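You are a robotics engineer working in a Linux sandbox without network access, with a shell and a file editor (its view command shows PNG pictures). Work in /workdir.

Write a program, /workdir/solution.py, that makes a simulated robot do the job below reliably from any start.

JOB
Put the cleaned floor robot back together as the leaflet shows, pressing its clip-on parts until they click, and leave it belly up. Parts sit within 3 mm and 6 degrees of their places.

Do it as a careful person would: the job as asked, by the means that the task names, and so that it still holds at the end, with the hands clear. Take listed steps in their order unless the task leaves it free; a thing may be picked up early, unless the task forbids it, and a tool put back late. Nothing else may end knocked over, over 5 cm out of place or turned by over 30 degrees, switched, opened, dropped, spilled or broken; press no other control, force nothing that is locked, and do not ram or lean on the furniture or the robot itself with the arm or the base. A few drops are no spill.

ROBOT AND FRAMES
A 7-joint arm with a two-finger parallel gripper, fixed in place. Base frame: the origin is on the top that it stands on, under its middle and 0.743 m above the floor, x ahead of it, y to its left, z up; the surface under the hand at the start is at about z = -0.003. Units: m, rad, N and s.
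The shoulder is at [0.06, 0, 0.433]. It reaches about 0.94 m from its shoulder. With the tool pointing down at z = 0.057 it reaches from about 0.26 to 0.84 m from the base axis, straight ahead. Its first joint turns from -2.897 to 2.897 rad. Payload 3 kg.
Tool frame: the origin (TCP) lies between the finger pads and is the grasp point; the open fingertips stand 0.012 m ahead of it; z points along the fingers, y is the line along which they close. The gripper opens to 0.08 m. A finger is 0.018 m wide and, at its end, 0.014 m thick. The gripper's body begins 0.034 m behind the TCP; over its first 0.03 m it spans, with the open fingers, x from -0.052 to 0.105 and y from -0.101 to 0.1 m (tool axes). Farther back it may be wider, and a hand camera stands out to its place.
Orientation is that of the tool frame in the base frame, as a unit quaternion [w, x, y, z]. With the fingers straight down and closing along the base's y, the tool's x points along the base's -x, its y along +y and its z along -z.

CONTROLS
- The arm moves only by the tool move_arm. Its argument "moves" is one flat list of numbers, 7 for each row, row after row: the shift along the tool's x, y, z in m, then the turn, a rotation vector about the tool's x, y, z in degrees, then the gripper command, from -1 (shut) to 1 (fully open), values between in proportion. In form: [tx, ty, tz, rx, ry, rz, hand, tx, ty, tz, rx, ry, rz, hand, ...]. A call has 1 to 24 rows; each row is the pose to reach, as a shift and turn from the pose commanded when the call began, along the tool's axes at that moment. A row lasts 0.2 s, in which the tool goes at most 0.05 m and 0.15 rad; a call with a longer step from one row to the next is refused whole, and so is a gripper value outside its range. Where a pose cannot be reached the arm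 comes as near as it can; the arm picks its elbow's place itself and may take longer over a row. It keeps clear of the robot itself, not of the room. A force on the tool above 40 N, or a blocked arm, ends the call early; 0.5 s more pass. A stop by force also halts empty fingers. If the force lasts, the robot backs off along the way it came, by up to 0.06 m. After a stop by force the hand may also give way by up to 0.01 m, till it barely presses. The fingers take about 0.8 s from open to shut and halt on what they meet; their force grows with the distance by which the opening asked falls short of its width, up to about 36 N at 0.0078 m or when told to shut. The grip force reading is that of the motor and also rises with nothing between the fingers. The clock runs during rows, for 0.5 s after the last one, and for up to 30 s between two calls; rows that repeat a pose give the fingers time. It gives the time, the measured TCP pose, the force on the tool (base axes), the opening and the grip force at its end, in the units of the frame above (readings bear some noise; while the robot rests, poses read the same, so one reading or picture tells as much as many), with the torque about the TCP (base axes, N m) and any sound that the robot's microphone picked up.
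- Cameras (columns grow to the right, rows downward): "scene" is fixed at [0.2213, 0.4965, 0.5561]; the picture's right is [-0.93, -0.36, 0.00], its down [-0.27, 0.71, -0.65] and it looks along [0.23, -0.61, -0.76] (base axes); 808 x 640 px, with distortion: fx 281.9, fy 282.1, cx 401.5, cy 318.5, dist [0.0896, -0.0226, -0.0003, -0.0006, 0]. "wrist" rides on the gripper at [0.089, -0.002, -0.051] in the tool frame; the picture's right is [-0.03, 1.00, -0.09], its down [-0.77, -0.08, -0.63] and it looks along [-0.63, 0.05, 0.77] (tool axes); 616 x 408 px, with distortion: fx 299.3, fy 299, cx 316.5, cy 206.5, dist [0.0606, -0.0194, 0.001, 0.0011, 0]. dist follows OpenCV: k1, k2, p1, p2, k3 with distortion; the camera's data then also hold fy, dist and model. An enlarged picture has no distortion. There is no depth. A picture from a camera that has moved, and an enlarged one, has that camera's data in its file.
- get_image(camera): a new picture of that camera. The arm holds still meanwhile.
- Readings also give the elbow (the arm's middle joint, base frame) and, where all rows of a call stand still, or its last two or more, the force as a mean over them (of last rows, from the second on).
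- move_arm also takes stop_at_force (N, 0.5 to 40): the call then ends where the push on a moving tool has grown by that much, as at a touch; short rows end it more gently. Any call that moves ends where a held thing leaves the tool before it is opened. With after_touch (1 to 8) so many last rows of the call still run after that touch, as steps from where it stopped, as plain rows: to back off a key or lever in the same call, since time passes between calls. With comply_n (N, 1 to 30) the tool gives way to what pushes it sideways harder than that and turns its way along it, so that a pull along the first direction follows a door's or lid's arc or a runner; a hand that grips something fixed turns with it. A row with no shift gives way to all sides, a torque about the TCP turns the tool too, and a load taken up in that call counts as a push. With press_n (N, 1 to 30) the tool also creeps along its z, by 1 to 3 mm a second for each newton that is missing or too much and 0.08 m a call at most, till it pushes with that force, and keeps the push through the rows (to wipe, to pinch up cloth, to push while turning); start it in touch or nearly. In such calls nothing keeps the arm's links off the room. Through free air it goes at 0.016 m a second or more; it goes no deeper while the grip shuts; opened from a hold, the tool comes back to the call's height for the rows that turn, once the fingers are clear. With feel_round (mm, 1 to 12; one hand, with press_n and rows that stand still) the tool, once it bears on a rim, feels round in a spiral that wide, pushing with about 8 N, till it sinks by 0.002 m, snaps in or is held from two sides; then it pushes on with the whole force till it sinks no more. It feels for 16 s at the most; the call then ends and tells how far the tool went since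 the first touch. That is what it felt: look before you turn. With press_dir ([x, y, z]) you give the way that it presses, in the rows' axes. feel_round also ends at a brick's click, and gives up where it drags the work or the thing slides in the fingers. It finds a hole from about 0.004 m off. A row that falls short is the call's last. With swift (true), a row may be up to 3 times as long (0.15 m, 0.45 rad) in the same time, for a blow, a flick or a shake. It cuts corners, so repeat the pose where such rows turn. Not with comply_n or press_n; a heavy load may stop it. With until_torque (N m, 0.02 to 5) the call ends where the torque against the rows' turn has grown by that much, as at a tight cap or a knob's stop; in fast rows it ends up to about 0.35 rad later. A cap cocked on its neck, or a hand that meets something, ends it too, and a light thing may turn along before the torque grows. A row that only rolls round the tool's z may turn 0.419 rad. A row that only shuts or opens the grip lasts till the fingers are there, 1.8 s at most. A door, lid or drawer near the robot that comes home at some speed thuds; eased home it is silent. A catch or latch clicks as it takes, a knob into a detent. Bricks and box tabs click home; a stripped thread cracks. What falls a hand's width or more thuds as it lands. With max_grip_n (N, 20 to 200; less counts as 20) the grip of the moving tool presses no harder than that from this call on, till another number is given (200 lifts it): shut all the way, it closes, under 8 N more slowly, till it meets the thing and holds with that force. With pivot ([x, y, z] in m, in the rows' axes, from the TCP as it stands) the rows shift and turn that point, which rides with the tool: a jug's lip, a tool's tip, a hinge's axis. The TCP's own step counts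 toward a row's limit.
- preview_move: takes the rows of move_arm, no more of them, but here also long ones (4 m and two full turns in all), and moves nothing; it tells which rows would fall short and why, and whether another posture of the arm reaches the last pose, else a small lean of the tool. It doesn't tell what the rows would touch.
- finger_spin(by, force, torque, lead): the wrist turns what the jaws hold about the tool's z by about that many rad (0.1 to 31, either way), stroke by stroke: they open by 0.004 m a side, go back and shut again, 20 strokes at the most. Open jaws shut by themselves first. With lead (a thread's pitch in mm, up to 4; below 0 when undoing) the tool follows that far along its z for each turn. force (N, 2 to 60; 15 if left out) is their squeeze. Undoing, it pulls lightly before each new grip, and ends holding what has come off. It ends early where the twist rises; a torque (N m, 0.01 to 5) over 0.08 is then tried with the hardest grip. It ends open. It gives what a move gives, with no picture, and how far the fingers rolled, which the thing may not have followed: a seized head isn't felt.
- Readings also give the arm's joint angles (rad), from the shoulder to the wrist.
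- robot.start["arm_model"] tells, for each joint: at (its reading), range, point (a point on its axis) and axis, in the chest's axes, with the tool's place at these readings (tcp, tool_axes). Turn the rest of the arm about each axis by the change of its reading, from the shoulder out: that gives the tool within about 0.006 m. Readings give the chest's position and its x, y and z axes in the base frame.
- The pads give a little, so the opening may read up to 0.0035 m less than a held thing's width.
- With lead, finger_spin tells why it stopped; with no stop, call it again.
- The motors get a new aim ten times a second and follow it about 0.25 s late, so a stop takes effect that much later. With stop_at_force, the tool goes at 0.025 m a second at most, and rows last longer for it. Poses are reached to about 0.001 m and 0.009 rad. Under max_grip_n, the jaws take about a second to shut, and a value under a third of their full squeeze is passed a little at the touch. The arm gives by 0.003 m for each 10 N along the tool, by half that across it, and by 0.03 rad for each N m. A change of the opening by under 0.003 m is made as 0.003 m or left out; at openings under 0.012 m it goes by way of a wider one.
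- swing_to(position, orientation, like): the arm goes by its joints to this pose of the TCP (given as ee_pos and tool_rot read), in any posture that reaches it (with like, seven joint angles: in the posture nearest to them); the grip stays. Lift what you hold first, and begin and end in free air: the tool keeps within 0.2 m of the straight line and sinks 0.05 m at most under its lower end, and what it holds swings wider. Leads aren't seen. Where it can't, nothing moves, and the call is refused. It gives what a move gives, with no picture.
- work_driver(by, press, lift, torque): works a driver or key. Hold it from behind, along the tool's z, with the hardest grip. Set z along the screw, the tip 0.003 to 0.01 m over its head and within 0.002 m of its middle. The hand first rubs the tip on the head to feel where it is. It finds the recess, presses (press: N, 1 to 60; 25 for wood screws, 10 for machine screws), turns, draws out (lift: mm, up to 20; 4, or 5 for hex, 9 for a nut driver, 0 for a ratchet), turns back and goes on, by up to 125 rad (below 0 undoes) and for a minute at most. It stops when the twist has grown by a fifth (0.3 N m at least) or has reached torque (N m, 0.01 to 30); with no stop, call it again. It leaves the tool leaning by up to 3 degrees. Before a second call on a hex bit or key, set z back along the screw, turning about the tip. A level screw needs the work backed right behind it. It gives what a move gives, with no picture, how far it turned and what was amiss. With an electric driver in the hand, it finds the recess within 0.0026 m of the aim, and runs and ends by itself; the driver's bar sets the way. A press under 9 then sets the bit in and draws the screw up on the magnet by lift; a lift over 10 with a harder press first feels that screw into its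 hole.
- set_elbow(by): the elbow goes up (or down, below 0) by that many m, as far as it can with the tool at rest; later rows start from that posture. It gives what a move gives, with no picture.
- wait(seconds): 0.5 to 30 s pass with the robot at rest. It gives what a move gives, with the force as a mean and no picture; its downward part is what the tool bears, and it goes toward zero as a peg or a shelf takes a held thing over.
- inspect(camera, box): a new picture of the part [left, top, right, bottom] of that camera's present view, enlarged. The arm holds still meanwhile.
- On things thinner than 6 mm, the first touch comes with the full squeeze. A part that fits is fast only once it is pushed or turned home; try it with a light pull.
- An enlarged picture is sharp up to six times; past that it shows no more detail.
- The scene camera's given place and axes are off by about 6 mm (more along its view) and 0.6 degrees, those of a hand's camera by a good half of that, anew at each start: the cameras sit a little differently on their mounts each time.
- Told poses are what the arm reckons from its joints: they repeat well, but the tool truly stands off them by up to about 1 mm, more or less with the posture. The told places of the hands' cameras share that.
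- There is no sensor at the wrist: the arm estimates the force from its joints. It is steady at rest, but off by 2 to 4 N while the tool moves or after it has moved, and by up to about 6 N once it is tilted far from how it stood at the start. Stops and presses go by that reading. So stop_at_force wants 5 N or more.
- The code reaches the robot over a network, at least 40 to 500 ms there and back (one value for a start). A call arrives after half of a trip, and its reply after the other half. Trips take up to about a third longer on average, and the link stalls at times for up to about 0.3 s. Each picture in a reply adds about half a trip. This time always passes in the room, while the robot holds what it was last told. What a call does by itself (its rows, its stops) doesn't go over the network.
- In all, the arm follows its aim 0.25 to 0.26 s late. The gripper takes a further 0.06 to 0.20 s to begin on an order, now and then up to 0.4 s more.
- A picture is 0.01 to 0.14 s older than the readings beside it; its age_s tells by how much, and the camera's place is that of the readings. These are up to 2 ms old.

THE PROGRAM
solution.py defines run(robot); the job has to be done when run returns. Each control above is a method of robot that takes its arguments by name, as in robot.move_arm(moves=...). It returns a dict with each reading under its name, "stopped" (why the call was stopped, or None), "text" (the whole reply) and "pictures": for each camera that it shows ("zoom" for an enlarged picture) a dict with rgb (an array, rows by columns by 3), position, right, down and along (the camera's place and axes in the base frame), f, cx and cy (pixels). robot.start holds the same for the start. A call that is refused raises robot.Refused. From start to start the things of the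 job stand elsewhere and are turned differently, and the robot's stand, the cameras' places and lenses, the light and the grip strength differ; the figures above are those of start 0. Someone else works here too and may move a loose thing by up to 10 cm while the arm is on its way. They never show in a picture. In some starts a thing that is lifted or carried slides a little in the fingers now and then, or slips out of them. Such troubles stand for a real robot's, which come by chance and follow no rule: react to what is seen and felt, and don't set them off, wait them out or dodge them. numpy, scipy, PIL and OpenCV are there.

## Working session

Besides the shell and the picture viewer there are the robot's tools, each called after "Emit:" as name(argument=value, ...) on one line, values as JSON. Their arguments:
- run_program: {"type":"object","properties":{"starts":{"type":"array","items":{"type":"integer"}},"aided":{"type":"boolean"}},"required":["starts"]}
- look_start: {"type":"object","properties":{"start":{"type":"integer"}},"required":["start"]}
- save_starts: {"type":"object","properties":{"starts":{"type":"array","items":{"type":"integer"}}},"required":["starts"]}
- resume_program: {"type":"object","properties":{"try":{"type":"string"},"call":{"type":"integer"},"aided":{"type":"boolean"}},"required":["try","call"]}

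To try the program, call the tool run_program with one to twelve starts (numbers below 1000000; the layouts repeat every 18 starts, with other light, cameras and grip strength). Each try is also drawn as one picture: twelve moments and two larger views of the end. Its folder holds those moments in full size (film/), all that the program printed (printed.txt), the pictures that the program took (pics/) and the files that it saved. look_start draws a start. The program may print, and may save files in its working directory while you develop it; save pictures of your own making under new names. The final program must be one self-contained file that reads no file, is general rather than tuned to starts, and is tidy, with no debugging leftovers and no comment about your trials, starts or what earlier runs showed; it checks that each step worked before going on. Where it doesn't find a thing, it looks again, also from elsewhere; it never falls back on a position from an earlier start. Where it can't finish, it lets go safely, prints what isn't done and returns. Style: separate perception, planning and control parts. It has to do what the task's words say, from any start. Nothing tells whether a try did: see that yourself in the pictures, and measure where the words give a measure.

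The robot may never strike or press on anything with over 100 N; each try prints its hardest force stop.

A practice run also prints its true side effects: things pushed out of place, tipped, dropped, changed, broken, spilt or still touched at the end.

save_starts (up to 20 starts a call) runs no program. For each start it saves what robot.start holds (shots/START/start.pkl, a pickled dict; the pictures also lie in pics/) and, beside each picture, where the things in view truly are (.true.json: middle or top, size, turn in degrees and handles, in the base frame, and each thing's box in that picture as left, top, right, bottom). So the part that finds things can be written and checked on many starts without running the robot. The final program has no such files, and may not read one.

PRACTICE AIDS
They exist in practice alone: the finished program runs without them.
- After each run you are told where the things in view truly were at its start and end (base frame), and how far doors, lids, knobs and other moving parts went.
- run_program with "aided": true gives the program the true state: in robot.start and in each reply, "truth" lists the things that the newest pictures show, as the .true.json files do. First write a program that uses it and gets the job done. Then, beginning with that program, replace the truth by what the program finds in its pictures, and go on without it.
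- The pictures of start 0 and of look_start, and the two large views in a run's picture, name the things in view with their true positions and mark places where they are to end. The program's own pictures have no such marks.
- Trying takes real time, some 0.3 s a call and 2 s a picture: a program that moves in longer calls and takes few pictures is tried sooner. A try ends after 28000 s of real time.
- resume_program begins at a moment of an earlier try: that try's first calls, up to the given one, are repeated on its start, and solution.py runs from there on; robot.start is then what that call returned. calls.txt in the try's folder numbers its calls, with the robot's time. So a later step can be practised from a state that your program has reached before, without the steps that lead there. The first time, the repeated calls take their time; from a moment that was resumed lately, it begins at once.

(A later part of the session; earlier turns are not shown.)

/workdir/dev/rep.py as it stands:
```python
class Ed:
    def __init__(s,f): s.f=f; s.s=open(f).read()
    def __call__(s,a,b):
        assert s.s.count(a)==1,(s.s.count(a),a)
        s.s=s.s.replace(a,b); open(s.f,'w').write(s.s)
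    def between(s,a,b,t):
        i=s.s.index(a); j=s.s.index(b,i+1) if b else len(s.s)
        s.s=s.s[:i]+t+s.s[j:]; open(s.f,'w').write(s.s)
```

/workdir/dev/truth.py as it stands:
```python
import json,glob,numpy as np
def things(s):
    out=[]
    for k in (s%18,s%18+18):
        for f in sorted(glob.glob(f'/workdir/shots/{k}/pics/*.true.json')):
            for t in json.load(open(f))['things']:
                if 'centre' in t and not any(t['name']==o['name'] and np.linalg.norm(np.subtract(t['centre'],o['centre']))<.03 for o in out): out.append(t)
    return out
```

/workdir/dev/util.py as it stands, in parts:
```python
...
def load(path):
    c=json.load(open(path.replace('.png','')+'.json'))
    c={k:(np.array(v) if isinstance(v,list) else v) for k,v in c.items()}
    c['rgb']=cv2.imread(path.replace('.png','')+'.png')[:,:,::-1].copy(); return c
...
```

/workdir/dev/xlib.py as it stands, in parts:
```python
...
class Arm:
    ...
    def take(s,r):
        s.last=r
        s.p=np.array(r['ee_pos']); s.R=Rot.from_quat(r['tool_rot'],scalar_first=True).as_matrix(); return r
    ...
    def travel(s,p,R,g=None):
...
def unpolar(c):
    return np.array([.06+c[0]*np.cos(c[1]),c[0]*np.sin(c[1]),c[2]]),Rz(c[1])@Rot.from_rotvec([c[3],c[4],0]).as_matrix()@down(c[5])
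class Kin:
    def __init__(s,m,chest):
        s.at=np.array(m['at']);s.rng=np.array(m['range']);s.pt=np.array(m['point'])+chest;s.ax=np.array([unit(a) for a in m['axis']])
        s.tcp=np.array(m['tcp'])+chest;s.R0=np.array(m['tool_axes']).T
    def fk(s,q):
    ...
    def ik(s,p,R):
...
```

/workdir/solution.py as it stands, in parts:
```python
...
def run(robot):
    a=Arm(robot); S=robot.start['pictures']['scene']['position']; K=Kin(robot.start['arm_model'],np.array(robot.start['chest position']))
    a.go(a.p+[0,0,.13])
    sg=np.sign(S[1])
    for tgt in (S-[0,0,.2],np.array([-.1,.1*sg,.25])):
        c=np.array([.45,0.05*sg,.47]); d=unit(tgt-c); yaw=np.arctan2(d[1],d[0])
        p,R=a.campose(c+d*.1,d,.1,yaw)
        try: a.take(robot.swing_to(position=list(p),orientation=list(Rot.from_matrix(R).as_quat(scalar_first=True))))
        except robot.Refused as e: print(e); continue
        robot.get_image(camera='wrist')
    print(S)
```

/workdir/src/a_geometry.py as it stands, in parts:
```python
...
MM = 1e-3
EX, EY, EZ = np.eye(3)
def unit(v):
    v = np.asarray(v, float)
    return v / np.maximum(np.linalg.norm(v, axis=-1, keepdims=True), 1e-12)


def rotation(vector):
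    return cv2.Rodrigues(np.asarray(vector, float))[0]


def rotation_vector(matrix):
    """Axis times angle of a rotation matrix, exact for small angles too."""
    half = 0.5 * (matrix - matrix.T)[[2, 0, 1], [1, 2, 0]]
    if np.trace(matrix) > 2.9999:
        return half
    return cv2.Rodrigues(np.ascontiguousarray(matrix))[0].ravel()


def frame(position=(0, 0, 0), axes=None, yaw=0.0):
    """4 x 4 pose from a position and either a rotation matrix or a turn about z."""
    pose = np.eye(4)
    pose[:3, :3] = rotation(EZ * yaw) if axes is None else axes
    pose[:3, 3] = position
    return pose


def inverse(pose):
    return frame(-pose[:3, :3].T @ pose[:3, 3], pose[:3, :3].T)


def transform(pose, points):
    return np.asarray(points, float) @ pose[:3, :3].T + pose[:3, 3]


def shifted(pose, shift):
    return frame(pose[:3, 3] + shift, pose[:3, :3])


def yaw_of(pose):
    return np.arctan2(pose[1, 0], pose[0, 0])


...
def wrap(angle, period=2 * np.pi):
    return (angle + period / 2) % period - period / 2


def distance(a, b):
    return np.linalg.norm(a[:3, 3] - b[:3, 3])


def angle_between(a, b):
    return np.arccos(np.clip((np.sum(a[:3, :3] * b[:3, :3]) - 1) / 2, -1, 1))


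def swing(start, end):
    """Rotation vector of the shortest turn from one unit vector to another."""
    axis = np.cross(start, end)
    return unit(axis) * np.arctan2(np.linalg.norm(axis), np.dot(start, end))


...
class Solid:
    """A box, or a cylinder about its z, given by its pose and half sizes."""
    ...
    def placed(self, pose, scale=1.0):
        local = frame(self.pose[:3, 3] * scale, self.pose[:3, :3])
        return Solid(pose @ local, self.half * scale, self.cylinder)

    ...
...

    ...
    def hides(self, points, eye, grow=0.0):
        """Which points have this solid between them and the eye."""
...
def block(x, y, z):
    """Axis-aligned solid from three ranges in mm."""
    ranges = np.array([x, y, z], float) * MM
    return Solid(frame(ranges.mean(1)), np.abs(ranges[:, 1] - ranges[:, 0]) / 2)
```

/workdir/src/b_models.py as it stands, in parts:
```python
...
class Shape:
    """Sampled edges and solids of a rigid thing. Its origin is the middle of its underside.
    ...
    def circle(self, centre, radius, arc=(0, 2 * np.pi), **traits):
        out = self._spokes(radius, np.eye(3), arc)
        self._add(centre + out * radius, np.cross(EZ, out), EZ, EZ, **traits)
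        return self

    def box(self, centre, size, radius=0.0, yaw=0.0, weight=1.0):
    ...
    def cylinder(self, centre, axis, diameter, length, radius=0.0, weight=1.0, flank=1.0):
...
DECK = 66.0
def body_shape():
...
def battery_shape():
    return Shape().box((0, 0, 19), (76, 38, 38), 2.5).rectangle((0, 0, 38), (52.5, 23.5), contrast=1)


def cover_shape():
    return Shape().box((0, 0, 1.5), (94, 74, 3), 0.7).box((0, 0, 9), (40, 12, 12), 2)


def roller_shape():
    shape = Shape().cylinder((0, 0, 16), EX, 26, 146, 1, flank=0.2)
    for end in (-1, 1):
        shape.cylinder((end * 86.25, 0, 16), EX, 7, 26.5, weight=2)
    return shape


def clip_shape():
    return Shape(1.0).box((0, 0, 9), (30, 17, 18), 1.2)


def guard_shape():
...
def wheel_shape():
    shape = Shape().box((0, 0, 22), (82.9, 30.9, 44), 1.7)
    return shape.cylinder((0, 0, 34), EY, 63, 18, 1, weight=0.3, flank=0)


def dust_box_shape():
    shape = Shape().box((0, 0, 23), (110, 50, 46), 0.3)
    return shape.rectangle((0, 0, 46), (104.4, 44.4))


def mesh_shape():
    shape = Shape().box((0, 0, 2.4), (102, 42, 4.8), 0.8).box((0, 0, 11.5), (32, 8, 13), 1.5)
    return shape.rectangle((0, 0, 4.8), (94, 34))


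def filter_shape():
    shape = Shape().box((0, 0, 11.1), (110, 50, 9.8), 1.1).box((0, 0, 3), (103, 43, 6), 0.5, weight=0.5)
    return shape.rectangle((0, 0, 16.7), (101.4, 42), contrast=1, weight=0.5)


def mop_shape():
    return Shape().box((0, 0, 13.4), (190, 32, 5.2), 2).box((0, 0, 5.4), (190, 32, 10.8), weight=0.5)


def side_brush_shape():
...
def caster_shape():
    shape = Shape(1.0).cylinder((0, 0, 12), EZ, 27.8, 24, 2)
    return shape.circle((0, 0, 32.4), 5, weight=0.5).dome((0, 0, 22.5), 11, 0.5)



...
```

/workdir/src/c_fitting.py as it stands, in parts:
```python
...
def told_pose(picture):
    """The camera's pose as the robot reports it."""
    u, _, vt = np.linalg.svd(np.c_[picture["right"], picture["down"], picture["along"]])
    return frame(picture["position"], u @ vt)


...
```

```bash
cd /workdir; cat >> src/b_models.py <<'E'

@dataclass
class Grip:
    """A way to take a part: the direction in which the jaws close, the width between them,
    the height of the fingertips and the places (x, y) along the part that will do.
    A grip that cannot seat the part serves to fetch it from an awkward spot."""
    closing: float
    width: float
    tip: float
    places: tuple = ((0, 0),)
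    seats: bool = True


@dataclass(eq=False)
class Kind:
    """A kind of part. `period` is the turn after which it looks the same, `seats` are its
    places (x, y, turn) in the body. Its underside is at `entry` as it meets the rim of its
    seat and at `home` once it sits; the fingertips have to stay above `floor`."""
    name: str
    shape: Shape
    period: float
    seats: list
    entry: float
    home: float
    floor: float
    grips: list


ALONG, ACROSS, HALF_TURN = 0.0, np.pi / 2, np.pi
OFF_CENTRE = ((0, 0), (20, 0), (-20, 0), (40, 0), (-40, 0))
BODY = body_shape()

BATTERY = Kind("battery pack", battery_shape(), HALF_TURN, [(0, -70.1, 0)], 63, 25, 63,
               [Grip(ACROSS, 38, 24), Grip(ALONG, 76, 22, seats=False),
                Grip(ACROSS, 38, 20, OFF_CENTRE[1:3], seats=False)])
COVER = Kind("battery cover", cover_shape(), HALF_TURN, [(0, -70.1, 0)], 66, 63, 66,
             [Grip(ACROSS, 12, 5.5), Grip(ALONG, 40, 5.5)])
ROLLER = Kind("brush roller", roller_shape(), HALF_TURN, [(0, 12, 0)], 53.5, 39, 45,
              [Grip(ACROSS, 30, 10), Grip(ACROSS, 30, 8, OFF_CENTRE[1:], seats=False)])
CLIP = Kind("axle clip", clip_shape(), HALF_TURN, [(-93.1, 12, ACROSS), (93.1, 12, ACROSS)], 66, 61, 66,
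            [Grip(ACROSS, 17, 7.5), Grip(ALONG, 30, 7.5)])
GUARD = Kind("brush guard", guard_shape(), HALF_TURN, [(0, 12, 0)], 66, 63, 66,
             [Grip(ALONG, 14, 13.6), Grip(ACROSS, 32, 13.6)])
WHEEL = Kind("wheel module", wheel_shape(), HALF_TURN, [(-126.2, 12, ACROSS), (126.2, 12, ACROSS)], 66, 23, 66,
             [Grip(ACROSS, 18, 48)])
DUST_BOX = Kind("dust box", dust_box_shape(), HALF_TURN, [(0, 82, 0)], 66, 32, 66,
                [Grip(ACROSS, 50, 36), Grip(ACROSS, 50, 30, OFF_CENTRE[1:], seats=False),
                 Grip(ALONG, 2.8, 32, ((53.6, 0), (-53.6, 0)), seats=False)])
MESH = Kind("mesh screen", mesh_shape(), HALF_TURN, [(0, 82, 0)], 78, 52, 56,
            [Grip(ALONG, 32, 7.5), Grip(ACROSS, 8, 7.5, seats=False)])
FILTER = Kind("pleated filter", filter_shape(), HALF_TURN, [(0, 82, 0)], 78, 72, 78,
              [Grip(ACROSS, 50, 8.5), Grip(ACROSS, 50, 6, OFF_CENTRE[1:], seats=False)])
MOP = Kind("mop plate", mop_shape(), HALF_TURN, [(0, 129.1, 0)], 74, 66, 66,
           [Grip(ACROSS, 32, 4), Grip(ACROSS, 32, 4, OFF_CENTRE[1:], seats=False)])
SIDE_BRUSH = Kind("side brush", side_brush_shape(), 2 * np.pi / 3, [(-108.1, -104.2, 0), (108.1, -104.2, 0)],
                  77.2, 67.3, 67.3, [Grip(turn, 24, 8.8) for turn in np.radians([30, 90, 150])])
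CASTER = Kind("ball caster", caster_shape(), np.pi / 6, [(0, -127.3, 0)], 66, 50, 66,
              [Grip(turn, 27.8, 16) for turn in np.radians(range(0, 180, 30))])

LEAFLET_ORDER = [BATTERY, COVER, ROLLER, CLIP, GUARD, WHEEL, DUST_BOX, MESH, FILTER, MOP, SIDE_BRUSH, CASTER]


@dataclass(eq=False)
class Part:
    kind: Kind
    pose: np.ndarray
    seated: bool = False


class World:
    """What is known of the bench."""
    STAND = [block((-210, 152), (-128, 218), (82, 102)),
             Solid(frame((0, 0, 0.04)), np.array([0.122, 0.122, 0.05]), True),
             Solid(frame((0.06, 0, 0.32)), np.array([0.085, 0.085, 0.22]), True),
             Solid(frame((-0.155, 0.175, 0.6)), np.array([0.04, 0.04, 0.5]), True)]

    def __init__(self):
        self.body, self.scale = np.eye(4), 1.0
        self.parts, self.clutter = [], []

    def in_body(self, x, y, z, yaw=0.0):
        return self.body @ frame(np.array([x, y, z]) * MM * self.scale, yaw=yaw)

    def solids_of(self, shape, pose):
        return [solid.placed(pose, self.scale) for solid in shape.solids]

    def solids(self, without=None):
        """Everything that stands on the bench."""
        found = self.STAND + self.clutter + self.solids_of(BODY, self.body)
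        for part in self.parts:
            if part is not without:
                found = found + self.solids_of(part.kind.shape, part.pose)
        return found


E
python3 - <<'E'
import sys;sys.path.insert(0,'/workdir/dev')
from rep import Ed
e=Ed('/workdir/src/b_models.py')
e("""        shape.circle((side * 60, 129.1, DECK + 8), 2.9, weight=0.5)
    return shape
""","""        shape.circle((side * 60, 129.1, DECK + 8), 2.9, weight=0.5)
    return shape


def body_hull():
    \"\"\"The body as an obstacle: a square with round corners, and its pegs.\"\"\"
    shape = Shape().box((0, 0, DECK / 2), (300, 170, DECK)).box((0, 0, DECK / 2), (170, 300, DECK))
    for side in (-1, 1):
        for y in (-85, 85):
            shape.cylinder((side * 85, y, DECK / 2), EZ, 130, DECK)
        shape.cylinder((side * 108.1, -104.2, DECK + 5.6), EZ, 6, 11.2)
        shape.cylinder((side * 60, 129.1, DECK + 4), EZ, 6, 8)
    return shape
""")
e("BODY = body_shape()\n","BODY, BODY_HULL = body_shape(), body_hull()\n")
e("self.solids_of(BODY, self.body)","self.solids_of(BODY_HULL, self.body)")
E
cat > src/e_planning.py <<'E'
# ======================================================================================
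# Planning: reach, clearance, routes, viewpoints and grasps
# ======================================================================================

FULL_OPENING = 0.08
TIP_AHEAD = 12 * MM
DOWN = np.diag([-1.0, 1.0, -1.0])
PALM = [block((-22, 22), (-102, 102), (-50, -34)), block((-33, 33), (-102, 102), (-110, -50)),
        block((-53, -30), (-18, 18), (-88, -46)), block((72, 112), (-20, 20), (-88, -44)),
        block((30, 90), (-14, 14), (-115, -75)),
        Solid(frame((0, 0, -0.16)), np.array([0.055, 0.055, 0.05]), True)]


def fingers(opening):
    """The fingers in the tool frame: each is a tip and a shank that slants outward."""
    solids = []
    for side in (-1, 1):
        pad = frame((0, side * opening / 2, 0))
        shank = frame(np.array([0, side * 13.5, -21]) * MM, rotation(EX * side * 0.5))
        solids += [block((-9, 9), (0, side * 14.5), (-9, 12)).placed(pad),
                   Solid(pad @ shank, np.array([10, 7.5, 16]) * MM)]
    return solids


def skin(solids, spacing):
    """Points spread over the surfaces of solids."""
    points = []
    for solid in solids:
        ticks = [np.linspace(-1, 1, int(2 * half / spacing) + 2) for half in solid.half]
        grid = np.stack(np.meshgrid(*ticks), -1).reshape(-1, 3)
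        grid = grid[np.abs(grid).max(1) == 1]
        if solid.cylinder:
            grid[:, :2] = unit(grid[:, :2]) * np.abs(grid[:, :2]).max(1, keepdims=True)
        points.append(transform(solid.pose, grid * solid.half))
    return np.vstack(points)


def clearance(points, obstacles, enough=0.03):
    """The least distance of points from obstacles, as far as it is under `enough`."""
    middle = points.mean(0)
    radius = np.linalg.norm(points - middle, axis=1).max()
    for solid in obstacles:
        if solid.distance_from(middle) < radius + enough:
            enough = min(enough, solid.gap(points).min())
    return enough


PALM_SKIN = skin(PALM, 0.014)


@lru_cache(maxsize=None)
def finger_skin(opening):
    return skin(fingers(opening), 0.005)


class Kinematics:
    """Finds the plain, elbow-up posture for a pose of the tool, from the robot's own arm model."""
    EASE = np.array([1, 1, 0.5, 1, 0.5, 1, 1])

    def __init__(self, start):
        model = start["arm_model"]
        chest = frame(start["chest position"], np.array(start["chest axes"]).T)
        self.at = np.array(model["at"])
        self.points, self.axes = transform(chest, model["point"]), unit(model["axis"]) @ chest[:3, :3].T
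        self.tool = chest @ frame(model["tcp"], np.array(model["tool_axes"]).T)
        self.shoulder = self.points[0] * (1, 1, 0)
        self.low, self.high = (np.array(model["range"]) + (0.1, -0.1)).T
        self.low[3], self.low[4], self.high[4] = 0.65, -1.2, 1.2
        self.middle_roll = -(self.low[6] + self.high[6]) / 2

    def chain(self, joints):
        """The tool's pose, and a point and the axis of every joint."""
        turn, shift, points, axes = np.eye(3), np.zeros(3), [], []
        for point, axis, angle in zip(self.points, self.axes, joints - self.at):
            points.append(turn @ point + shift)
            axes.append(turn @ axis)
            turn = turn @ rotation(axis * angle)
            shift = points[-1] - turn @ point
        return frame(shift, turn) @ self.tool, np.array(points), np.array(axes)

    def solve(self, pose):
        """Joint angles for a pose, or None if it is out of easy reach."""
        radius, azimuth, *_, roll = self.to_polar(pose)
        joints = np.array([azimuth, 1.6 * radius - 0.2, 0, 3.4 - 2.5 * radius, 0, 0.5, -roll])
        for _ in range(20):
            joints = np.clip(joints, self.low, self.high)
            tool, points, axes = self.chain(joints)
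            error = np.r_[pose[:3, 3] - tool[:3, 3], 0.3 * rotation_vector(pose[:3, :3] @ tool[:3, :3].T)]
            if np.linalg.norm(error) < MM:
                return joints
            jacobian = np.r_[np.cross(axes, tool[:3, 3] - points).T, 0.3 * axes.T] * self.EASE
            step = self.EASE * (jacobian.T @ np.linalg.solve(jacobian @ jacobian.T + 1e-4 * np.eye(6), error))
            joints = joints + step * min(1, 0.5 / np.abs(step).max())
        return None

    def forearm(self, joints):
        """Points along the middle of the links from the elbow to the hand."""
        points = self.chain(joints)[1]
        return np.vstack([np.linspace(points[3], points[5], 8), points[6] + 0.5 * (points[5] - points[6])])

    def to_polar(self, pose):
        """Radius, azimuth, height, lean (two values) and roll: moves that are straight in these
        terms go round the base and never wind the wrist past its stops."""
        x, y, z = pose[:3, 3] - self.shoulder
        azimuth = np.arctan2(y, x)
        axes = rotation(-EZ * azimuth) @ pose[:3, :3]
        lean = swing(-EZ, axes[:, 2])
        roll = yaw_of(rotation(-lean) @ axes @ DOWN)
        return np.array([np.hypot(x, y), azimuth, z, *lean[:2], self.middle_roll + wrap(roll - self.middle_roll)])

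    def from_polar(self, polar):
        radius, azimuth, z, *lean, roll = polar
        turn = rotation(EZ * azimuth)
        return frame(self.shoulder + turn @ (radius, 0, z), turn @ rotation((*lean, 0)) @ rotation(EZ * roll) @ DOWN)


@dataclass(eq=False)
class Grasp:
    """The tool's pose in the part's frame, with the width held and the opening on the way in."""
    pose: np.ndarray
    width: float
    seats: bool
    cost: float
    opening: float = FULL_OPENING


def grasps_of(kind, scale):
    """All grasps of a kind of part, the plainest first."""
    grasps = []
    for rank, grip in enumerate(kind.grips):
        for place, flip, pitch in product(grip.places, (0, np.pi), np.radians(range(-50, 51, 10))):
            lowest = TIP_AHEAD * np.cos(pitch) + 9 * MM * abs(np.sin(pitch))
            position = np.array([*place, grip.tip]) * MM * scale + lowest * EZ
            axes = rotation(EZ * (grip.closing + flip - np.pi / 2)) @ DOWN @ rotation(EY * pitch)
            seats = grip.seats and pitch == 0
            cost = 0.1 * min(rank, 1) + 1.0 * (not seats) + abs(pitch) + 0.01 * np.hypot(*place)
            grasps.append(Grasp(frame(position, axes), grip.width * MM * scale, seats, cost))
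    return sorted(grasps, key=lambda grasp: grasp.cost)


def backed_off(pose, length):
    return shifted(pose, -length * pose[:3, 2])


class Planner:
    ROW_SHIFT, ROW_TURN = 0.046, 0.14
    APPROACH = 0.06
    FOREARM_RADIUS = 0.065

    def __init__(self, start, world, camera_in_tool):
        self.kinematics, self.world, self.camera_in_tool = Kinematics(start), world, camera_in_tool

    def obstacles(self, without=None):
        ground = self.world.body[2, 3] - 0.008
        return self.world.solids(without) + [Solid(frame((0, 0, ground - 0.5)), np.array([2, 2, 0.5]))]

    def reaches(self, pose):
        joints = self.kinematics.solve(pose)
        if joints is None:
            return False
        tall = self.world.STAND + self.world.clutter
        return clearance(self.kinematics.forearm(joints), tall, 0.1) > self.FOREARM_RADIUS

    def rows(self, corners):
        """Poses, one row's length apart, along a path that is given by its polar corners."""
        poses = []
        for start, end in zip(corners, corners[1:]):
            count, length = 1, np.inf
            while length > 1:
                leg = [self.kinematics.from_polar(polar) for polar in np.linspace(start, end, count + 1)]
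                length = max(max(distance(a, b) / self.ROW_SHIFT, angle_between(a, b) / self.ROW_TURN)
                             for a, b in zip(leg, leg[1:]))
                length = max(length, abs(end[5] - start[5]) / count / (2 * self.ROW_TURN))
                count = int(np.ceil(count * length))
            poses += leg[1:] if length > 1e-3 else []
        return poses

    def route(self, start, goal, opening, load=None, without=None):
        """Rows from one pose to another, as low as is clear for the hand and the load's points."""
        obstacles = self.obstacles(without)
        points = np.vstack([PALM_SKIN, finger_skin(round(opening, 3))[::3]] + ([] if load is None else [load]))
        wanted = 0.8 * min(clearance(transform(pose, points), obstacles) for pose in (start, goal)) - MM
        first, last = self.kinematics.to_polar(start), self.kinematics.to_polar(goal)
        lowest = max(first[2], last[2])
        paths = [[first, last]]
        for height, outermost in product(lowest + np.arange(0, 0.4, 0.04), (0.7, 0.4)):
            vias = [np.array([np.clip(end[0], 0.32, outermost), end[1], height, 0, 0, end[5]]) for end in (first, last)]
            raised = [np.r_[end[:2], min(height, end[2] + 0.1), end[3:]] for end in (first, last)]
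            paths += [[first, *vias, last], [first, raised[0], *vias, raised[1], last]]
        best, most = None, 0.0
        for corners in paths:
            rows, least = self.rows(corners) or [goal], np.inf
            for pose in rows:
                least = min(least, clearance(transform(pose, points), obstacles))
                if least < min(wanted, most):
                    break
            else:
                if all(self.reaches(pose) for pose in rows[2:-1:2]):
                    if least >= wanted:
                        return rows
                    best, most = rows, least
        return best

    def aim(self, target, heading, slant, away):
        """The tool's pose that has the camera look at a target, `slant` off the vertical."""
        turn = rotation(EZ * heading) @ rotation(-EY * slant)
        axes = turn @ np.c_[EY, EX, -EZ]
        return frame(target - away * axes[:, 2], axes @ rotation(-EX * 0.12)) @ inverse(self.camera_in_tool)

    def viewpoints(self, points, away=0.24, without=None, slants=(0.25, 0.5, 0, 0.75)):
        """Clear, reachable poses of the tool from which the camera sees all these points."""
        target, obstacles = points.mean(0), self.obstacles(without)
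        azimuth = self.kinematics.to_polar(frame(target, DOWN))[1]
        screens = self.world.STAND + self.world.clutter
        for farther, slant, roll in product((0, 0.08, 0.2), slants, (0, 0.8, -0.8, 1.5, -1.5, 3.0)):
            pose = self.aim(target, azimuth + roll, slant, away + farther)
            eye = (pose @ self.camera_in_tool)[:3, 3]
            hand = transform(pose, np.vstack([PALM_SKIN, finger_skin(FULL_OPENING)]))
            if (not any(solid.hides(points, eye).any() for solid in screens)
                    and clearance(hand, obstacles) > 0.025 and self.reaches(pose)):
                yield pose

    def crowding(self, pose, opening, obstacles):
        """A cost for how near the hand comes to things on its straight way to a pose."""
        way = [backed_off(pose, length) for length in (0, 0.015, 0.035, self.APPROACH)]
        palm = clearance(np.vstack([transform(step, PALM_SKIN) for step in way[::3]]), obstacles, 0.015)
        tips = clearance(np.vstack([transform(step, finger_skin(opening)) for step in way]), obstacles, 0.004)
        return 2 * (1 - palm / 0.015) ** 2 + (1 - tips / 0.004) ** 2

    def choose_grasp(self, part, usable):
        """The best grasp of a part where it lies, among those that `usable` lets pass."""
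        obstacles = self.obstacles(part)
        best, least = None, 6.0
        for grasp in grasps_of(part.kind, self.world.scale):
            pose = part.pose @ grasp.pose
            polar = self.kinematics.to_polar(pose)
            cost = grasp.cost + 0.03 * abs(polar[5])
            if cost >= least or pose[2, 2] > -0.5:
                continue
            if not (self.reaches(pose) and self.reaches(backed_off(pose, self.APPROACH))):
                continue
            for spare, unease in ((0.016, 0), (0.009, 0.15), (0.005, 0.4)):
                opening = round(min(grasp.width + spare, FULL_OPENING), 3)
                total = cost + unease + self.crowding(pose, opening, obstacles)
                if total < least and usable(grasp):
                    best, least = replace(grasp, opening=opening, cost=total), total
        return best


E
python3 - <<'E'
import sys;sys.path.insert(0,'/workdir/dev')
from rep import Ed
e=Ed('/workdir/src/a_geometry.py')
e("from dataclasses import dataclass, field\n","from dataclasses import dataclass, field, replace\nfrom functools import lru_cache\n")
e('''    def gap(self, points):''','''    def distance_from(self, point):
        """A quick lower bound of one point's distance."""
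        return (np.abs((point - self.pose[:3, 3]) @ self.pose[:3, :3]) - self.half).max()

    def gap(self, points):''')
E
cat > dev/aid.py <<'E'
KINDS = {k.name: k for k in LEAFLET_ORDER}
HEIGHT = {"battery pack":38,"battery cover":15,"brush roller":32,"axle clip":18,"brush guard":23,"wheel module":66,"dust box":46,"mesh screen":18,"pleated filter":17,"mop plate":16,"side brush":16,"ball caster":32.4}
def true_pose(t, s):
    k = KINDS[t['name']]; yaw = np.radians(t['yaw']) + (np.pi/2 if k in (CLIP, WHEEL) else 0)
    return frame(t['centre'], yaw=yaw) @ frame(np.array([-8.7 if k is SIDE_BRUSH else 0, 0, -HEIGHT[k.name]/2])*MM*s)
def true_world(T, w=None):
    w = w or World(); b = T[0]; w.scale = b['size'][0]/.301
    w.body = frame((*b['centre'][:2], b['foot_top_z'][0]), yaw=np.radians(b['yaw']))
    w.parts = [Part(KINDS[t['name']], true_pose(t, w.scale)) for t in T if t['name'] in KINDS]
    return w
E
cat > dev/p1.py <<'E'
exec(open('dev/meas.py').read()); exec(open('dev/aid.py').read())
from truth import things
import time
for s in range(18):
    st=pickle.load(open(f'shots/{s}/start.pkl','rb')); w=true_world(things(s))
    cam=inverse(frame(st['ee_pos'],DOWN))@told_pose(st['pictures']['wrist'])
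    P=Planner(st,w,cam); t0=time.time()
    for k in LEAFLET_ORDER:
        for p in [p for p in w.parts if p.kind is k]:
            g=P.choose_grasp(p,lambda g:True)
            v=next(P.viewpoints(np.vstack([x.corners() for x in w.solids_of(k.shape,p.pose)]),without=p),None)
            if g is None or g.cost>.5 or v is None:
                print(s,k.name,'noview' if v is None else '',None if g is None else ('cost %.2f'%g.cost,g.seats,'w %.3f %.3f'%(g.width,g.opening),P.kinematics.to_polar(p.pose@g.pose),P.kinematics.solve(p.pose@g.pose)))
            w.parts.remove(p)
    print('   t',round(time.time()-t0,1))
E
python3 dev/p1.py 2>&1 | sed 's/array//g; s/np.//g; s/  */ /g'
```

```text
0 mesh screen ('cost 1.16', False, 'w 0.008 0.024', ([ 0.44, -0.79, 0.02, 0. , -0. , 2.08]), ([-0.79, 0.73, 0. , 2.42, 0. , -0.01, -2.09]))
 t 0.5
1 battery pack ('cost 2.11', False, 'w 0.074 0.080', ([ 0.18, -0.79, 0.04, -0.59, 0.38, 0.99]), ([-0.18, 0.64, -0.29, 2.81, -0.73, 0.37, 0.09]))
1 battery cover ('cost 1.46', False_, 'w 0.012 0.028', ([ 0.21, -1.53, 0.02, -0.15, 0.31, 3.59]), ([-1.24, 0.66, -0.2 , 2.86, -0.21, -0.04, -3.26]))
1 brush roller None
1 wheel module ('cost 1.18', False_, 'w 0.018 0.034', ([ 0.3 , -0.71, 0.06, 0.04, 0.17, -0.25]), ([-0.81, 0.49, 0.08, 2.79, 0.06, 0.03, 0.16]))
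1 mesh screen ('cost 1.14', False, 'w 0.008 0.024', ([ 0.36, -0.94, 0.02, 0. , -0. , 1.44]), ([-0.94, 0.7 , -0. , 2.63, -0. , -0.19, -1.44]))
 t 1.7
2 battery pack ('cost 1.70', False, 'w 0.071 0.080', ([ 0.2 , -1.06, 0.03, 0.31, 0.42, 2.51]), ([-1.44, 0.61, 0.24, 2.82, 0.47, 0.21, -3.14]))
2 battery cover ('cost 1.28', False_, 'w 0.038 0.054', ([ 0.26, -1.65, 0.02, 0.02, 0.17, -0.12]), ([-1.7 , 0.69, 0.03, 2.81, 0.02, -0.18, 0.07]))
2 axle clip ('cost 1.13', True_, 'w 0.016 0.032', ([ 0.71, 0.58, 0.01, 0. , -0. , 1.43]), ([ 0.58, 1.18, 0. , 1.33, 0. , 0.64, -1.43]))
2 wheel module ('cost 1.18', False_, 'w 0.017 0.033', ([ 0.27, -0.68, 0.06, -0.02, 0.17, 0.09]), ([-0.64, 0.51, -0.03, 2.87, -0.02, -0.06, -0.06]))
 t 0.8
3 axle clip ('cost 2.83', False_, 'w 0.016 0.025', ([ 0.81, 0.34, 0.03, -0.12, -0.33, -0.36]), ([ 0.42, 1.43, -0.12, 0.89, -0.06, 0.5 , 0.49]))
3 axle clip ('cost 1.36', False_, 'w 0.016 0.032', ([ 0.82, 0.23, 0.02, 0.17, -0.31, 0.5 ]), ([ 0.15, 1.54, 0.15, 0.7 , 0.08, 0.61, -0.66]))
3 dust box ('cost 2.00', False, 'w 0.003 0.019', ([ 0.82, 0.48, 0.05, 0.12, -0.33, 0.35]), ([ 0.41, 1.44, 0.11, 0.81, 0.06, 0.57, -0.46]))
3 mesh screen ('cost 1.16', False, 'w 0.007 0.023', ([ 0.49, 1.28, 0.02, 0. , -0. , -1.96]), ([ 1.28, 0.77, 0. , 2.27, -0. , 0.11, 1.96]))
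 t 1.5
4 battery pack ('cost 3.36', False_, 'w 0.038 0.054', ([ 0.2 , -0.47, 0.04, -0.49, 0.2 , 1.18]), ([ 0.43, 0.7 , -0.56, 2.89, -0.72, 0.03, -0.08]))
4 battery cover ('cost 1.53', False_, 'w 0.040 0.056', ([ 0.23, -1.41, 0.02, 0.2 , 0.29, 2.54]), ([-1.78, 0.66, 0.25, 2.83, 0.27, -0.02, -2.96]))
4 brush roller ('cost 1.37', False_, 'w 0.030 0.046', ([ 0.81, 0.34, 0.03, 0.19, -0.29, 0.58]), ([ 0.23, 1.46, 0.17, 0.82, 0.09, 0.59, -0.76]))
4 axle clip ('cost 1.32', False_, 'w 0.030 0.046', ([ 0.78, 0.49, 0.02, 0.17, -0.02, 1.45]), ([ 0.41, 1.48, 0.12, 0.7 , 0.06, 0.95, -1.56]))
4 brush guard ('cost 1.19', False_, 'w 0.014 0.030', ([ 0.79, 0.1 , 0.03, 0.08, -0.16, 0.47]), ([ 0.06, 1.43, 0.06, 0.82, 0.03, 0.74, -0.54]))
4 wheel module ('cost 1.19', False_, 'w 0.018 0.034', ([ 0.31, -0.43, 0.07, 0.09, 0.15, -0.52]), ([-0.62, 0.49, 0.16, 2.79, 0.13, 0.03, 0.34]))
4 mesh screen ('cost 1.14', False, 'w 0.008 0.024', ([ 0.37, -0.54, 0.02, 0. , -0. , 1.28]), ([-0.55, 0.7 , -0. , 2.61, -0. , -0.17, -1.28]))
4 side brush ('cost 1.22', False_, 'w 0.024 0.040', ([ 0.28, -0.72, 0.03, 0.17, 0.02, -1.44]), ([-1.2 , 0.74, 0.34, 2.81, 0.19, -0.32, 1.04]))
 t 1.7
5 axle clip ('cost 0.60', True_, 'w 0.029 0.045', ([ 0.48, 1.17, 0.02, 0. , -0. , -0.75]), ([1.17, 0.76, 0. , 2.3 , 0. , 0.08, 0.75]))
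5 wheel module ('cost 1.19', False_, 'w 0.017 0.033', ([ 0.3 , -0.23, 0.06, -0.08, 0.16, 0.46]), ([-0.05, 0.5 , -0.14, 2.8 , -0.11, 0.01, -0.3 ]))
5 mesh screen ('cost 1.15', False, 'w 0.008 0.024', ([ 0.4 , -0.21, 0.02, 0. , -0. , 1.78]), ([-0.21, 0.71, 0. , 2.53, -0. , -0.1 , -1.78]))
 t 0.4
6 battery pack ('cost 2.03', False, 'w 0.037 0.053', ([ 0.23, -0.73, 0.03, 0.59, 0.38, -1. ]), ([-1.3 , 0.65, 0.29, 2.69, 0.62, 0.45, 0.06]))
6 mesh screen ('cost 1.16', False, 'w 0.008 0.024', ([ 0.4 , -0.4 , 0.02, 0. , -0. , 1.84]), ([-0.4 , 0.72, 0. , 2.54, 0. , -0.11, -1.84]))
 t 1.4
7 battery pack ('cost 3.05', False, 'w 0.073 0.080', ([ 0.19, -0.58, 0.04, 0.03, 0.52, -0.05]), ([-0.6 , 0.58, 0.02, 2.83, 0.05, 0.25, -0.01]))
7 wheel module ('cost 1.18', False_, 'w 0.017 0.033', ([ 0.3 , -0.33, 0.06, -0.05, 0.17, 0.28]), ([-0.22, 0.5 , -0.09, 2.8 , -0.07, 0.01, -0.18]))
7 mesh screen ('cost 1.68', False, 'w 0.008 0.024', ([ 0.38, -0.32, 0.02, 0.49, -0.19, -1.93]), ([-1.36, 0.99, 0.69, 2.59, 0.27, -0.2 , 1.09]))
 t 1.6
8 battery pack ('cost 1.36', False, 'w 0.075 0.080', ([ 0.27, -0.87, 0.04, -0.02, 0.17, 0.14]), ([-0.82, 0.58, -0.04, 2.82, -0.03, -0.09, -0.09]))
8 wheel module ('cost 1.18', False_, 'w 0.018 0.034', ([ 0.31, -0.44, 0.07, -0.04, 0.17, 0.21]), ([-0.36, 0.48, -0.07, 2.78, -0.06, 0.05, -0.14]))
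8 mesh screen ('cost 1.15', False, 'w 0.008 0.024', ([ 0.41, -0.47, 0.02, 0. , -0. , 1.8 ]), ([-0.47, 0.7 , -0. , 2.52, -0. , -0.08, -1.8 ]))
 t 0.7
9 battery pack ('cost 4.29', False, 'w 0.072 0.080', ([ 0.22, -1.21, 0.04, 0.02, 0.35, -0.05]), ([-1.24, 0.57, 0.02, 2.87, 0.03, 0.05, 0.01]))
9 brush guard ('cost 1.28', False_, 'w 0.030 0.046', ([ 0.8 , -0.54, 0.03, 0.05, -0.17, 0.32]), ([-0.57, 1.45, 0.04, 0.77, 0.02, 0.75, -0.36]))
9 dust box ('cost 1.81', False, 'w 0.003 0.019', ([ 0.81, -0.31, 0.04, -0. , -0.17, -0.01]), ([-0.31, 1.46, -0. , 0.72, -0. , 0.78, 0.01]))
9 mesh screen ('cost 1.14', False, 'w 0.008 0.024', ([ 0.4 , -1.31, 0.02, 0. , -0. , 1.45]), ([-1.31, 0.71, 0. , 2.53, 0. , -0.1 , -1.45]))
9 pleated filter ('cost 2.23', True_, 'w 0.047 0.052', ([ 0.4 , -1.66, 0.02, 0. , -0. , -1.34]), ([-1.66, 0.7 , 0. , 2.53, -0. , -0.09, 1.34]))
9 side brush ('cost 0.52', True_, 'w 0.023 0.039', ([ 0.56, -0.27, 0.02, 0. , -0. , -1.44]), ([-0.27, 0.85, 0. , 2.02, 0. , 0.27, 1.44]))
 t 2.7
10 battery pack None
10 battery cover ('cost 1.21', False_, 'w 0.012 0.028', ([ 0.26, -0.91, 0.02, 0.16, 0.07, -1.13]), ([-1.34, 0.74, 0.29, 2.83, 0.18, -0.31, 0.76]))
10 axle clip ('cost 1.20', False_, 'w 0.017 0.033', ([ 0.54, 1.25, 0.02, -0.13, 0.11, 0.86]), ([ 1.4 , 0.85, -0.12, 2.01, -0.09, 0.41, -0.71]))
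10 wheel module ('cost 1.18', False_, 'w 0.018 0.034', ([ 0.29, 0.03, 0.06, -0.02, 0.17, 0.09]), ([ 0.07, 0.49, -0.03, 2.83, -0.02, -0. , -0.06]))
10 mesh screen ('cost 1.15', False, 'w 0.008 0.024', ([ 0.37, -0.05, 0.02, 0. , -0. , 1.76]), ([-0.05, 0.71, 0. , 2.61, 0. , -0.18, -1.76]))
 t 1.3
11 battery pack ('cost 1.93', False, 'w 0.037 0.053', ([ 0.25, -0.71, 0.04, 0.3 , 0.43, -0.61]), ([-1. , 0.59, 0.18, 2.71, 0.44, 0.35, 0.05]))
11 mesh screen ('cost 0.62', True_, 'w 0.031 0.047', ([ 0.41, -0.41, 0.02, 0. , -0. , 0.1 ]), ([-0.41, 0.72, -0. , 2.49, -0. , -0.07, -0.1 ]))
 t 1.3
12 battery pack ('cost 1.64', False, 'w 0.074 0.080', ([ 0.18, -0.85, 0.04, -0.25, 0.46, 0.5 ]), ([-0.57, 0.57, -0.19, 2.86, -0.44, 0.22, 0.05]))
12 battery cover ('cost 1.19', False_, 'w 0.012 0.028', ([ 0.28, -1.17, 0.03, -0.07, 0.16, 0.38]), ([-1.02, 0.65, -0.11, 2.77, -0.08, -0.11, -0.25]))
12 brush guard ('cost 1.28', False_, 'w 0.031 0.047', ([ 0.78, 0.28, 0.03, 0. , -0.17, 0.02]), ([ 0.27, 1.33, 0. , 1.01, 0. , 0.63, -0.02]))
12 wheel module ('cost 1.20', False_, 'w 0.018 0.034', ([ 0.28, -0.34, 0.07, 0.12, 0.13, -0.73]), ([-0.65, 0.49, 0.25, 2.88, 0.16, -0.07, 0.49]))
12 mesh screen ('cost 1.14', False, 'w 0.008 0.024', ([ 0.37, -0.54, 0.03, 0. , -0. , 1.18]), ([-0.54, 0.69, 0. , 2.61, -0. , -0.15, -1.18]))
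 t 0.9
13 battery pack ('cost 1.20', False_, 'w 0.035 0.051', ([ 0.29, -0.86, 0.04, -0.13, 0.11, 0.86]), ([-0.54, 0.62, -0.24, 2.79, -0.15, -0.12, -0.59]))
13 mesh screen ('cost 1.58', False, 'w 0.007 0.023', ([ 0.39, -0.37, 0.02, 0.35, -0.05, 1.43]), ([-1.06, 0.81, 0.52, 2.54, 0.3 , -0.08, -2.04]))
 t 0.8
14 battery pack None
14 battery cover ('cost 1.46', False_, 'w 0.011 0.027', ([ 0.21, -1.52, 0.02, 0.22, 0.27, 2.47]), ([-1.97, 0.69, 0.29, 2.86, 0.28, -0.08, -2.93]))
14 axle clip ('cost 2.39', False_, 'w 0.029 0.045', ([ 0.79, 0.62, 0.02, 0.2 , -0.28, 0.62]), ([ 0.48, 1.39, 0.19, 1. , 0.1 , 0.5 , -0.83]))
14 brush guard ('cost 1.45', False_, 'w 0.031 0.047', ([ 0.81, 0.22, 0.03, 0. , -0.35, 0. ]), ([ 0.22, 1.4 , 0. , 0.94, 0. , 0.45, -0. ]))
14 wheel module ('cost 1.17', False_, 'w 0.017 0.033', ([ 0.29, -0.42, 0.06, 0. , 0.17, -0.01]), ([-0.43, 0.48, 0. , 2.83, 0. , -0. , 0.01]))
14 mesh screen ('cost 1.15', False, 'w 0.008 0.024', ([ 0.37, -0.59, 0.02, 0. , -0. , 1.51]), ([-0.59, 0.7 , -0. , 2.62, -0. , -0.18, -1.51]))
14 side brush ('cost 1.17', False_, 'w 0.023 0.039', ([ 0.28, -0.69, 0.03, 0. , 0.17, -0.01]), ([-0.69, 0.64, 0. , 2.77, 0. , -0.1 , 0. ]))
 t 2.1
15 battery pack None
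15 battery cover ('cost 1.58', False_, 'w 0.012 0.028', ([ 0.21, -0.71, 0.02, 0.09, 0.52, -0.17]), ([-0.79, 0.64, 0.05, 2.76, 0.14, 0.26, -0.01]))
15 brush roller ('cost 0.54', True_, 'w 0.029 0.045', ([ 0.71, 1.05, 0.02, 0. , -0. , 1.53]), ([ 1.05, 1.15, -0. , 1.36, -0. , 0.64, -1.53]))
15 brush guard ('cost 1.46', False_, 'w 0.031 0.047', ([ 0.82, 0.99, 0.03, 0.1 , -0.33, 0.3 ]), ([ 0.93, 1.51, 0.1 , 0.73, 0.05, 0.57, -0.41]))
15 wheel module ('cost 1.19', False_, 'w 0.018 0.034', ([ 0.29, 0.37, 0.06, 0.08, 0.15, -0.51]), ([ 0.16, 0.5 , 0.16, 2.83, 0.12, -0.03, 0.33]))
15 dust box ('cost 1.19', False_, 'w 0.049 0.065', ([ 0.78, 1.36, 0.05, -0.1 , -0.15, -0.58]), ([ 1.42, 1.3 , -0.08, 1.01, -0.04, 0.69, 0.65]))
15 mesh screen ('cost 1.14', False, 'w 0.008 0.024', ([ 0.35, 0.16, 0.02, 0. , -0. , 1.43]), ([ 0.16, 0.71, -0. , 2.67, -0. , -0.23, -1.43]))
15 side brush ('cost 1.21', False_, 'w 0.023 0.039', ([ 0.28, 0.06, 0.02, 0.16, 0.07, -1.16]), ([-0.35, 0.72, 0.29, 2.8 , 0.18, -0.26, 0.81]))
 t 1.5
16 battery pack ('cost 1.37', False_, 'w 0.035 0.051', ([ 0.25, -0.65, 0.04, 0.26, 0.24, -0.83]), ([-1.15, 0.61, 0.36, 2.82, 0.37, 0.02, 0.29]))
16 brush roller ('cost 3.75', True_, 'w 0.028 0.044', ([ 0.47, 0.72, 0.03, 0. , -0. , -0.61]), ([0.72, 0.74, 0. , 2.35, 0. , 0.06, 0.61]))
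16 ball caster ('cost 1.36', False_, 'w 0.026 0.042', ([0.28, 1.59, 0.02, 0.04, 0.17, 2.91]), ([ 1.5 , 0.65, 0.06, 2.77, 0.05, -0.1 , -2.99]))
 t 2.3
17 battery pack ('cost 1.71', False, 'w 0.075 0.080', ([ 0.18, -1.28, 0.04, 0.03, 0.52, -0.06]), ([-1.32, 0.57, 0.02, 2.87, 0.06, 0.22, -0.01]))
17 battery cover ('cost 1.20', False_, 'w 0.012 0.028', ([ 0.27, -1.44, 0.02, -0.14, 0.1 , 0.95]), ([-1.08, 0.72, -0.25, 2.82, -0.16, -0.25, -0.64]))
17 brush roller ('cost 1.09', True_, 'w 0.030 0.046', ([ 0.71, 0.35, 0.03, 0. , -0. , 0.47]), ([ 0.35, 1.15, -0. , 1.33, -0. , 0.66, -0.47]))
17 wheel module ('cost 1.18', False_, 'w 0.018 0.034', ([ 0.31, -0.41, 0.06, 0.03, 0.17, -0.2 ]), ([-0.49, 0.48, 0.06, 2.77, 0.05, 0.06, 0.13]))
17 mesh screen ('cost 1.39', False_, 'w 0.032 0.048', ([ 0.38, -0.59, 0.02, 0.25, 0.25, -0.79]), ([-0.89, 0.69, 0.22, 2.45, 0.27, 0.3 , 0.41]))
17 side brush ('cost 1.19', False_, 'w 0.024 0.040', ([ 0.26, -0.82, 0.03, -0.1 , 0.14, 0.62]), ([-0.57, 0.67, -0.18, 2.84, -0.11, -0.22, -0.4 ]))
 t 1.2
```

```bash
cd /workdir; cp dev/xlib.py solution.py; cat >> solution.py <<'E'
def run(robot):
    np.set_printoptions(precision=2,suppress=True,linewidth=200)
    a=Arm(robot); K=Kin(robot.start['arm_model'],np.array(robot.start['chest position']))
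    def rep(tag,p,R): print(tag,np.array(a.last['joint angles']),'err %.1f %.3f'%(1e3*np.linalg.norm(a.p-p),Rot.from_matrix(a.R.T@R).magnitude()),a.last['time_s'],a.last['stopped'])
    def sw(p,R,like):
        try: a.take(robot.swing_to(position=list(p),orientation=list(Rot.from_matrix(R).as_quat(scalar_first=True)),like=list(like))); rep('swing',p,R)
        except robot.Refused as e: print(e)
    for r,z in ((.34,.17),(.28,.17),(.24,.16),(.18,.15),(.18,.12),(.26,.16),(.34,.17),(.42,.3)):
        p,R=unpolar([r,0,z,0,0,3.0]); a.travel(p,R); rep((r,z),p,R)
    p,R=unpolar([.36,0,.3,0,0,3.0]); sw(p,R,K.ik(p,R)[0])
    p,R=unpolar([.26,0,.3,0,0,3.0]); sw(p,R,[0,.3,0,2.5,2.6,-.3,-.4])
    for r,z in ((.26,.17),(.18,.15),(.15,.12),(.26,.16),(.34,.17)):
        p,R=unpolar([r,0,z,0,0,3.0]); a.travel(p,R); rep((r,z),p,R)
    print(robot.preview_move(moves=[.1,0,0,0,0,0,1,.25,0,0,0,0,0,1,-.3,0,0,0,0,0,1]))
E
```

```text
(no output)
```

Emit:
run_program(starts=[7], aided=true)

```text
start 7: the program ran to its end; ended at 27 s after 17 calls; force stops 0; side effects: none; picture: runs/011_start7/film.png
truly, at the start (base frame, m): floor robot body middle [0.403, 0.101, 0.037], turned -96.0 degrees; battery pack middle [0.22, -0.104, 0.018], turned -126.0 degrees; brush roller middle [0.538, 0.516, 0.015], turned -81.0 degrees; dust box middle [0.335, 0.496, 0.022], turned -157.0 degrees; mesh screen middle [0.422, -0.119, 0.009], turned 51.0 degrees; pleated filter middle [0.363, -0.259, 0.008], turned -12.0 degrees; battery cover middle [0.189, -0.284, 0.007], turned 19.0 degrees; brush guard middle [0.639, 0.437, 0.011], turned 118.0 degrees; axle clip middle [0.337, 0.557, 0.009], turned 35.0 degrees; wheel module middle [0.44, 0.296, 0.032], turned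 -112.0 degrees; side brush middle [0.315, 0.362, 0.008], turned -172.0 degrees; axle clip middle [0.466, 0.594, 0.001], turned 1.0 degrees; wheel module middle [0.341, -0.097, 0.032], turned 87.0 degrees; side brush middle [0.314, -0.184, 0.008], turned -49.0 degrees; ball caster middle [0.436, 0.361, 0.016], turned 44.0 degrees; mop plate middle [0.468, -0.267, 0.008], turned -83.0 degrees
truly, at the end (base frame, m): floor robot body middle [0.403, 0.101, 0.037], turned -96.0 degrees; battery pack middle [0.22, -0.104, 0.018], turned -126.0 degrees; brush roller middle [0.538, 0.516, 0.015], turned -81.0 degrees; dust box middle [0.335, 0.496, 0.022], turned -157.0 degrees; mesh screen middle [0.422, -0.119, 0.009], turned 51.0 degrees; pleated filter middle [0.363, -0.259, 0.008], turned -12.0 degrees; battery cover middle [0.189, -0.284, 0.007], turned 19.0 degrees; brush guard middle [0.639, 0.437, 0.011], turned 118.0 degrees; axle clip middle [0.337, 0.557, 0.009], turned 35.0 degrees; wheel module middle [0.44, 0.296, 0.032], turned -112.0 degrees; side brush middle [0.315, 0.362, 0.008], turned -172.0 degrees; axle clip middle [0.466, 0.594, 0.001], turned 1.0 degrees; wheel module middle [0.341, -0.097, 0.032], turned 87.0 degrees; side brush middle [0.314, -0.184, 0.008], turned -49.0 degrees; ball caster middle [0.436, 0.361, 0.016], turned 44.0 degrees; mop plate middle [0.468, -0.267, 0.008], turned -83.0 degrees
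 posture reaches the last pose from here)", 'would fall short': "row 3 (row 3: the arm would meet the robot's body; short by 0.3 m and 0.0 rad; no clear posture reaches the last pose from here)", 'truth': [{'name': 'floor robot body', 'centre': [0.403, 0.101, 0.037], 'size': [0.288, 0.288, 0.074], 'yaw': -96.0, 'tilt': 0, 'foot_top_z': [0.0, 0.074]}, {'name': 'battery pack', 'centre': [0.22, -0.104, 0.018], 'size': [0.073, 0.036, 0.036], 'yaw': -126.0, 'tilt': 0, 'foot_top_z': [0.0, 0.037]}, {'name': 'brush roller', 'centre': [0.538, 0.516, 0.015], 'size': [0.191, 0.031, 0.031], 'yaw': -81.0, 'tilt': 11, 'foot_top_z': [-0.003, 0.033]}, {'name': 'dust box', 'centre': [0.335, 0.496, 0.022], 'size': [0.105, 0.048, 0.044], 'yaw': -157.0, 'tilt': 0, 'foot_top_z': [0.0, 0.044]}, {'name': 'mesh screen', 'centre': [0.422, -0.119, 0.009], 'size': [0.098, 0.04, 0.017], 'yaw': 51.0, 'tilt': 0, 'foot_top_z': [0.0, 0.018]}, {'name': 'pleated filter', 'centre': [0.363, -0.259, 0.008], 'size': [0.105, 0.048, 0.016], 'yaw': -12.0, 'tilt': 0, 'foot_top_z': [0.0, 0.017]}, {'name': 'battery cover', 'centre': [0.189, -0.284, 0.007], 'size': [0.09, 0.071, 0.014], 'yaw': 19.0, 'tilt': 0, 'foot_top_z': [0.0, 0.015]}, {'name': 'brush guard', 'centre': [0.639, 0.437, 0.011], 'size': [0.151, 0.071, 0.022], 'yaw': 118.0, 'tilt': 0, 'foot_top_z': [0.0, 0.022]}, {'name': 'axle clip', 'centre': [0.337, 0.557, 0.009], 'size': [0.016, 0.029, 0.017], 'yaw': 35.0, 'tilt': 0, 'foot_top_z': [0.0, 0.018]}, {'name': 'wheel module', 'centre': [0.44, 0.296, 0.032], 'size': [0.03, 0.08, 0.063], 'yaw': -112.0, 'tilt': 0, 'foot_top_z': [0.0, 0.064]}, {'name': 'side brush', 'centre': [0.315, 0.362, 0.008], 'size': [0.074, 0.085, 0.015], 'yaw': -172.0, 'tilt': 0, 'foot_top_z': [0.0, 0.016]}, {'name': 'axle clip', 'centre':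 [0.466, 0.594, 0.001], 'size': [0.016, 0.029, 0.017], 'yaw': 1.0, 'tilt': 0, 'foot_top_z': [-0.007, 0.01]}, {'name': 'wheel module', 'centre': [0.341, -0.097, 0.032], 'size': [0.03, 0.08, 0.063], 'yaw': 87.0, 'tilt': 0, 'foot_top_z': [0.0, 0.064]}, {'name': 'side brush', 'centre': [0.314, -0.184, 0.008], 'size': [0.074, 0.085, 0.015], 'yaw': -49.0, 'tilt': 0, 'foot_top_z': [0.0, 0.016]}, {'name': 'ball caster', 'centre': [0.436, 0.361, 0.016], 'size': [0.027, 0.027, 0.031], 'yaw': 44.0, 'tilt': 0, 'foot_top_z': [0.0, 0.031]}, {'name': 'mop plate', 'centre': [0.468, -0.267, 0.008], 'size': [0.182, 0.031, 0.015], 'yaw': -83.0, 'tilt': 0, 'foot_top_z': [0.0, 0.016]}], 'pictures': {}}
```

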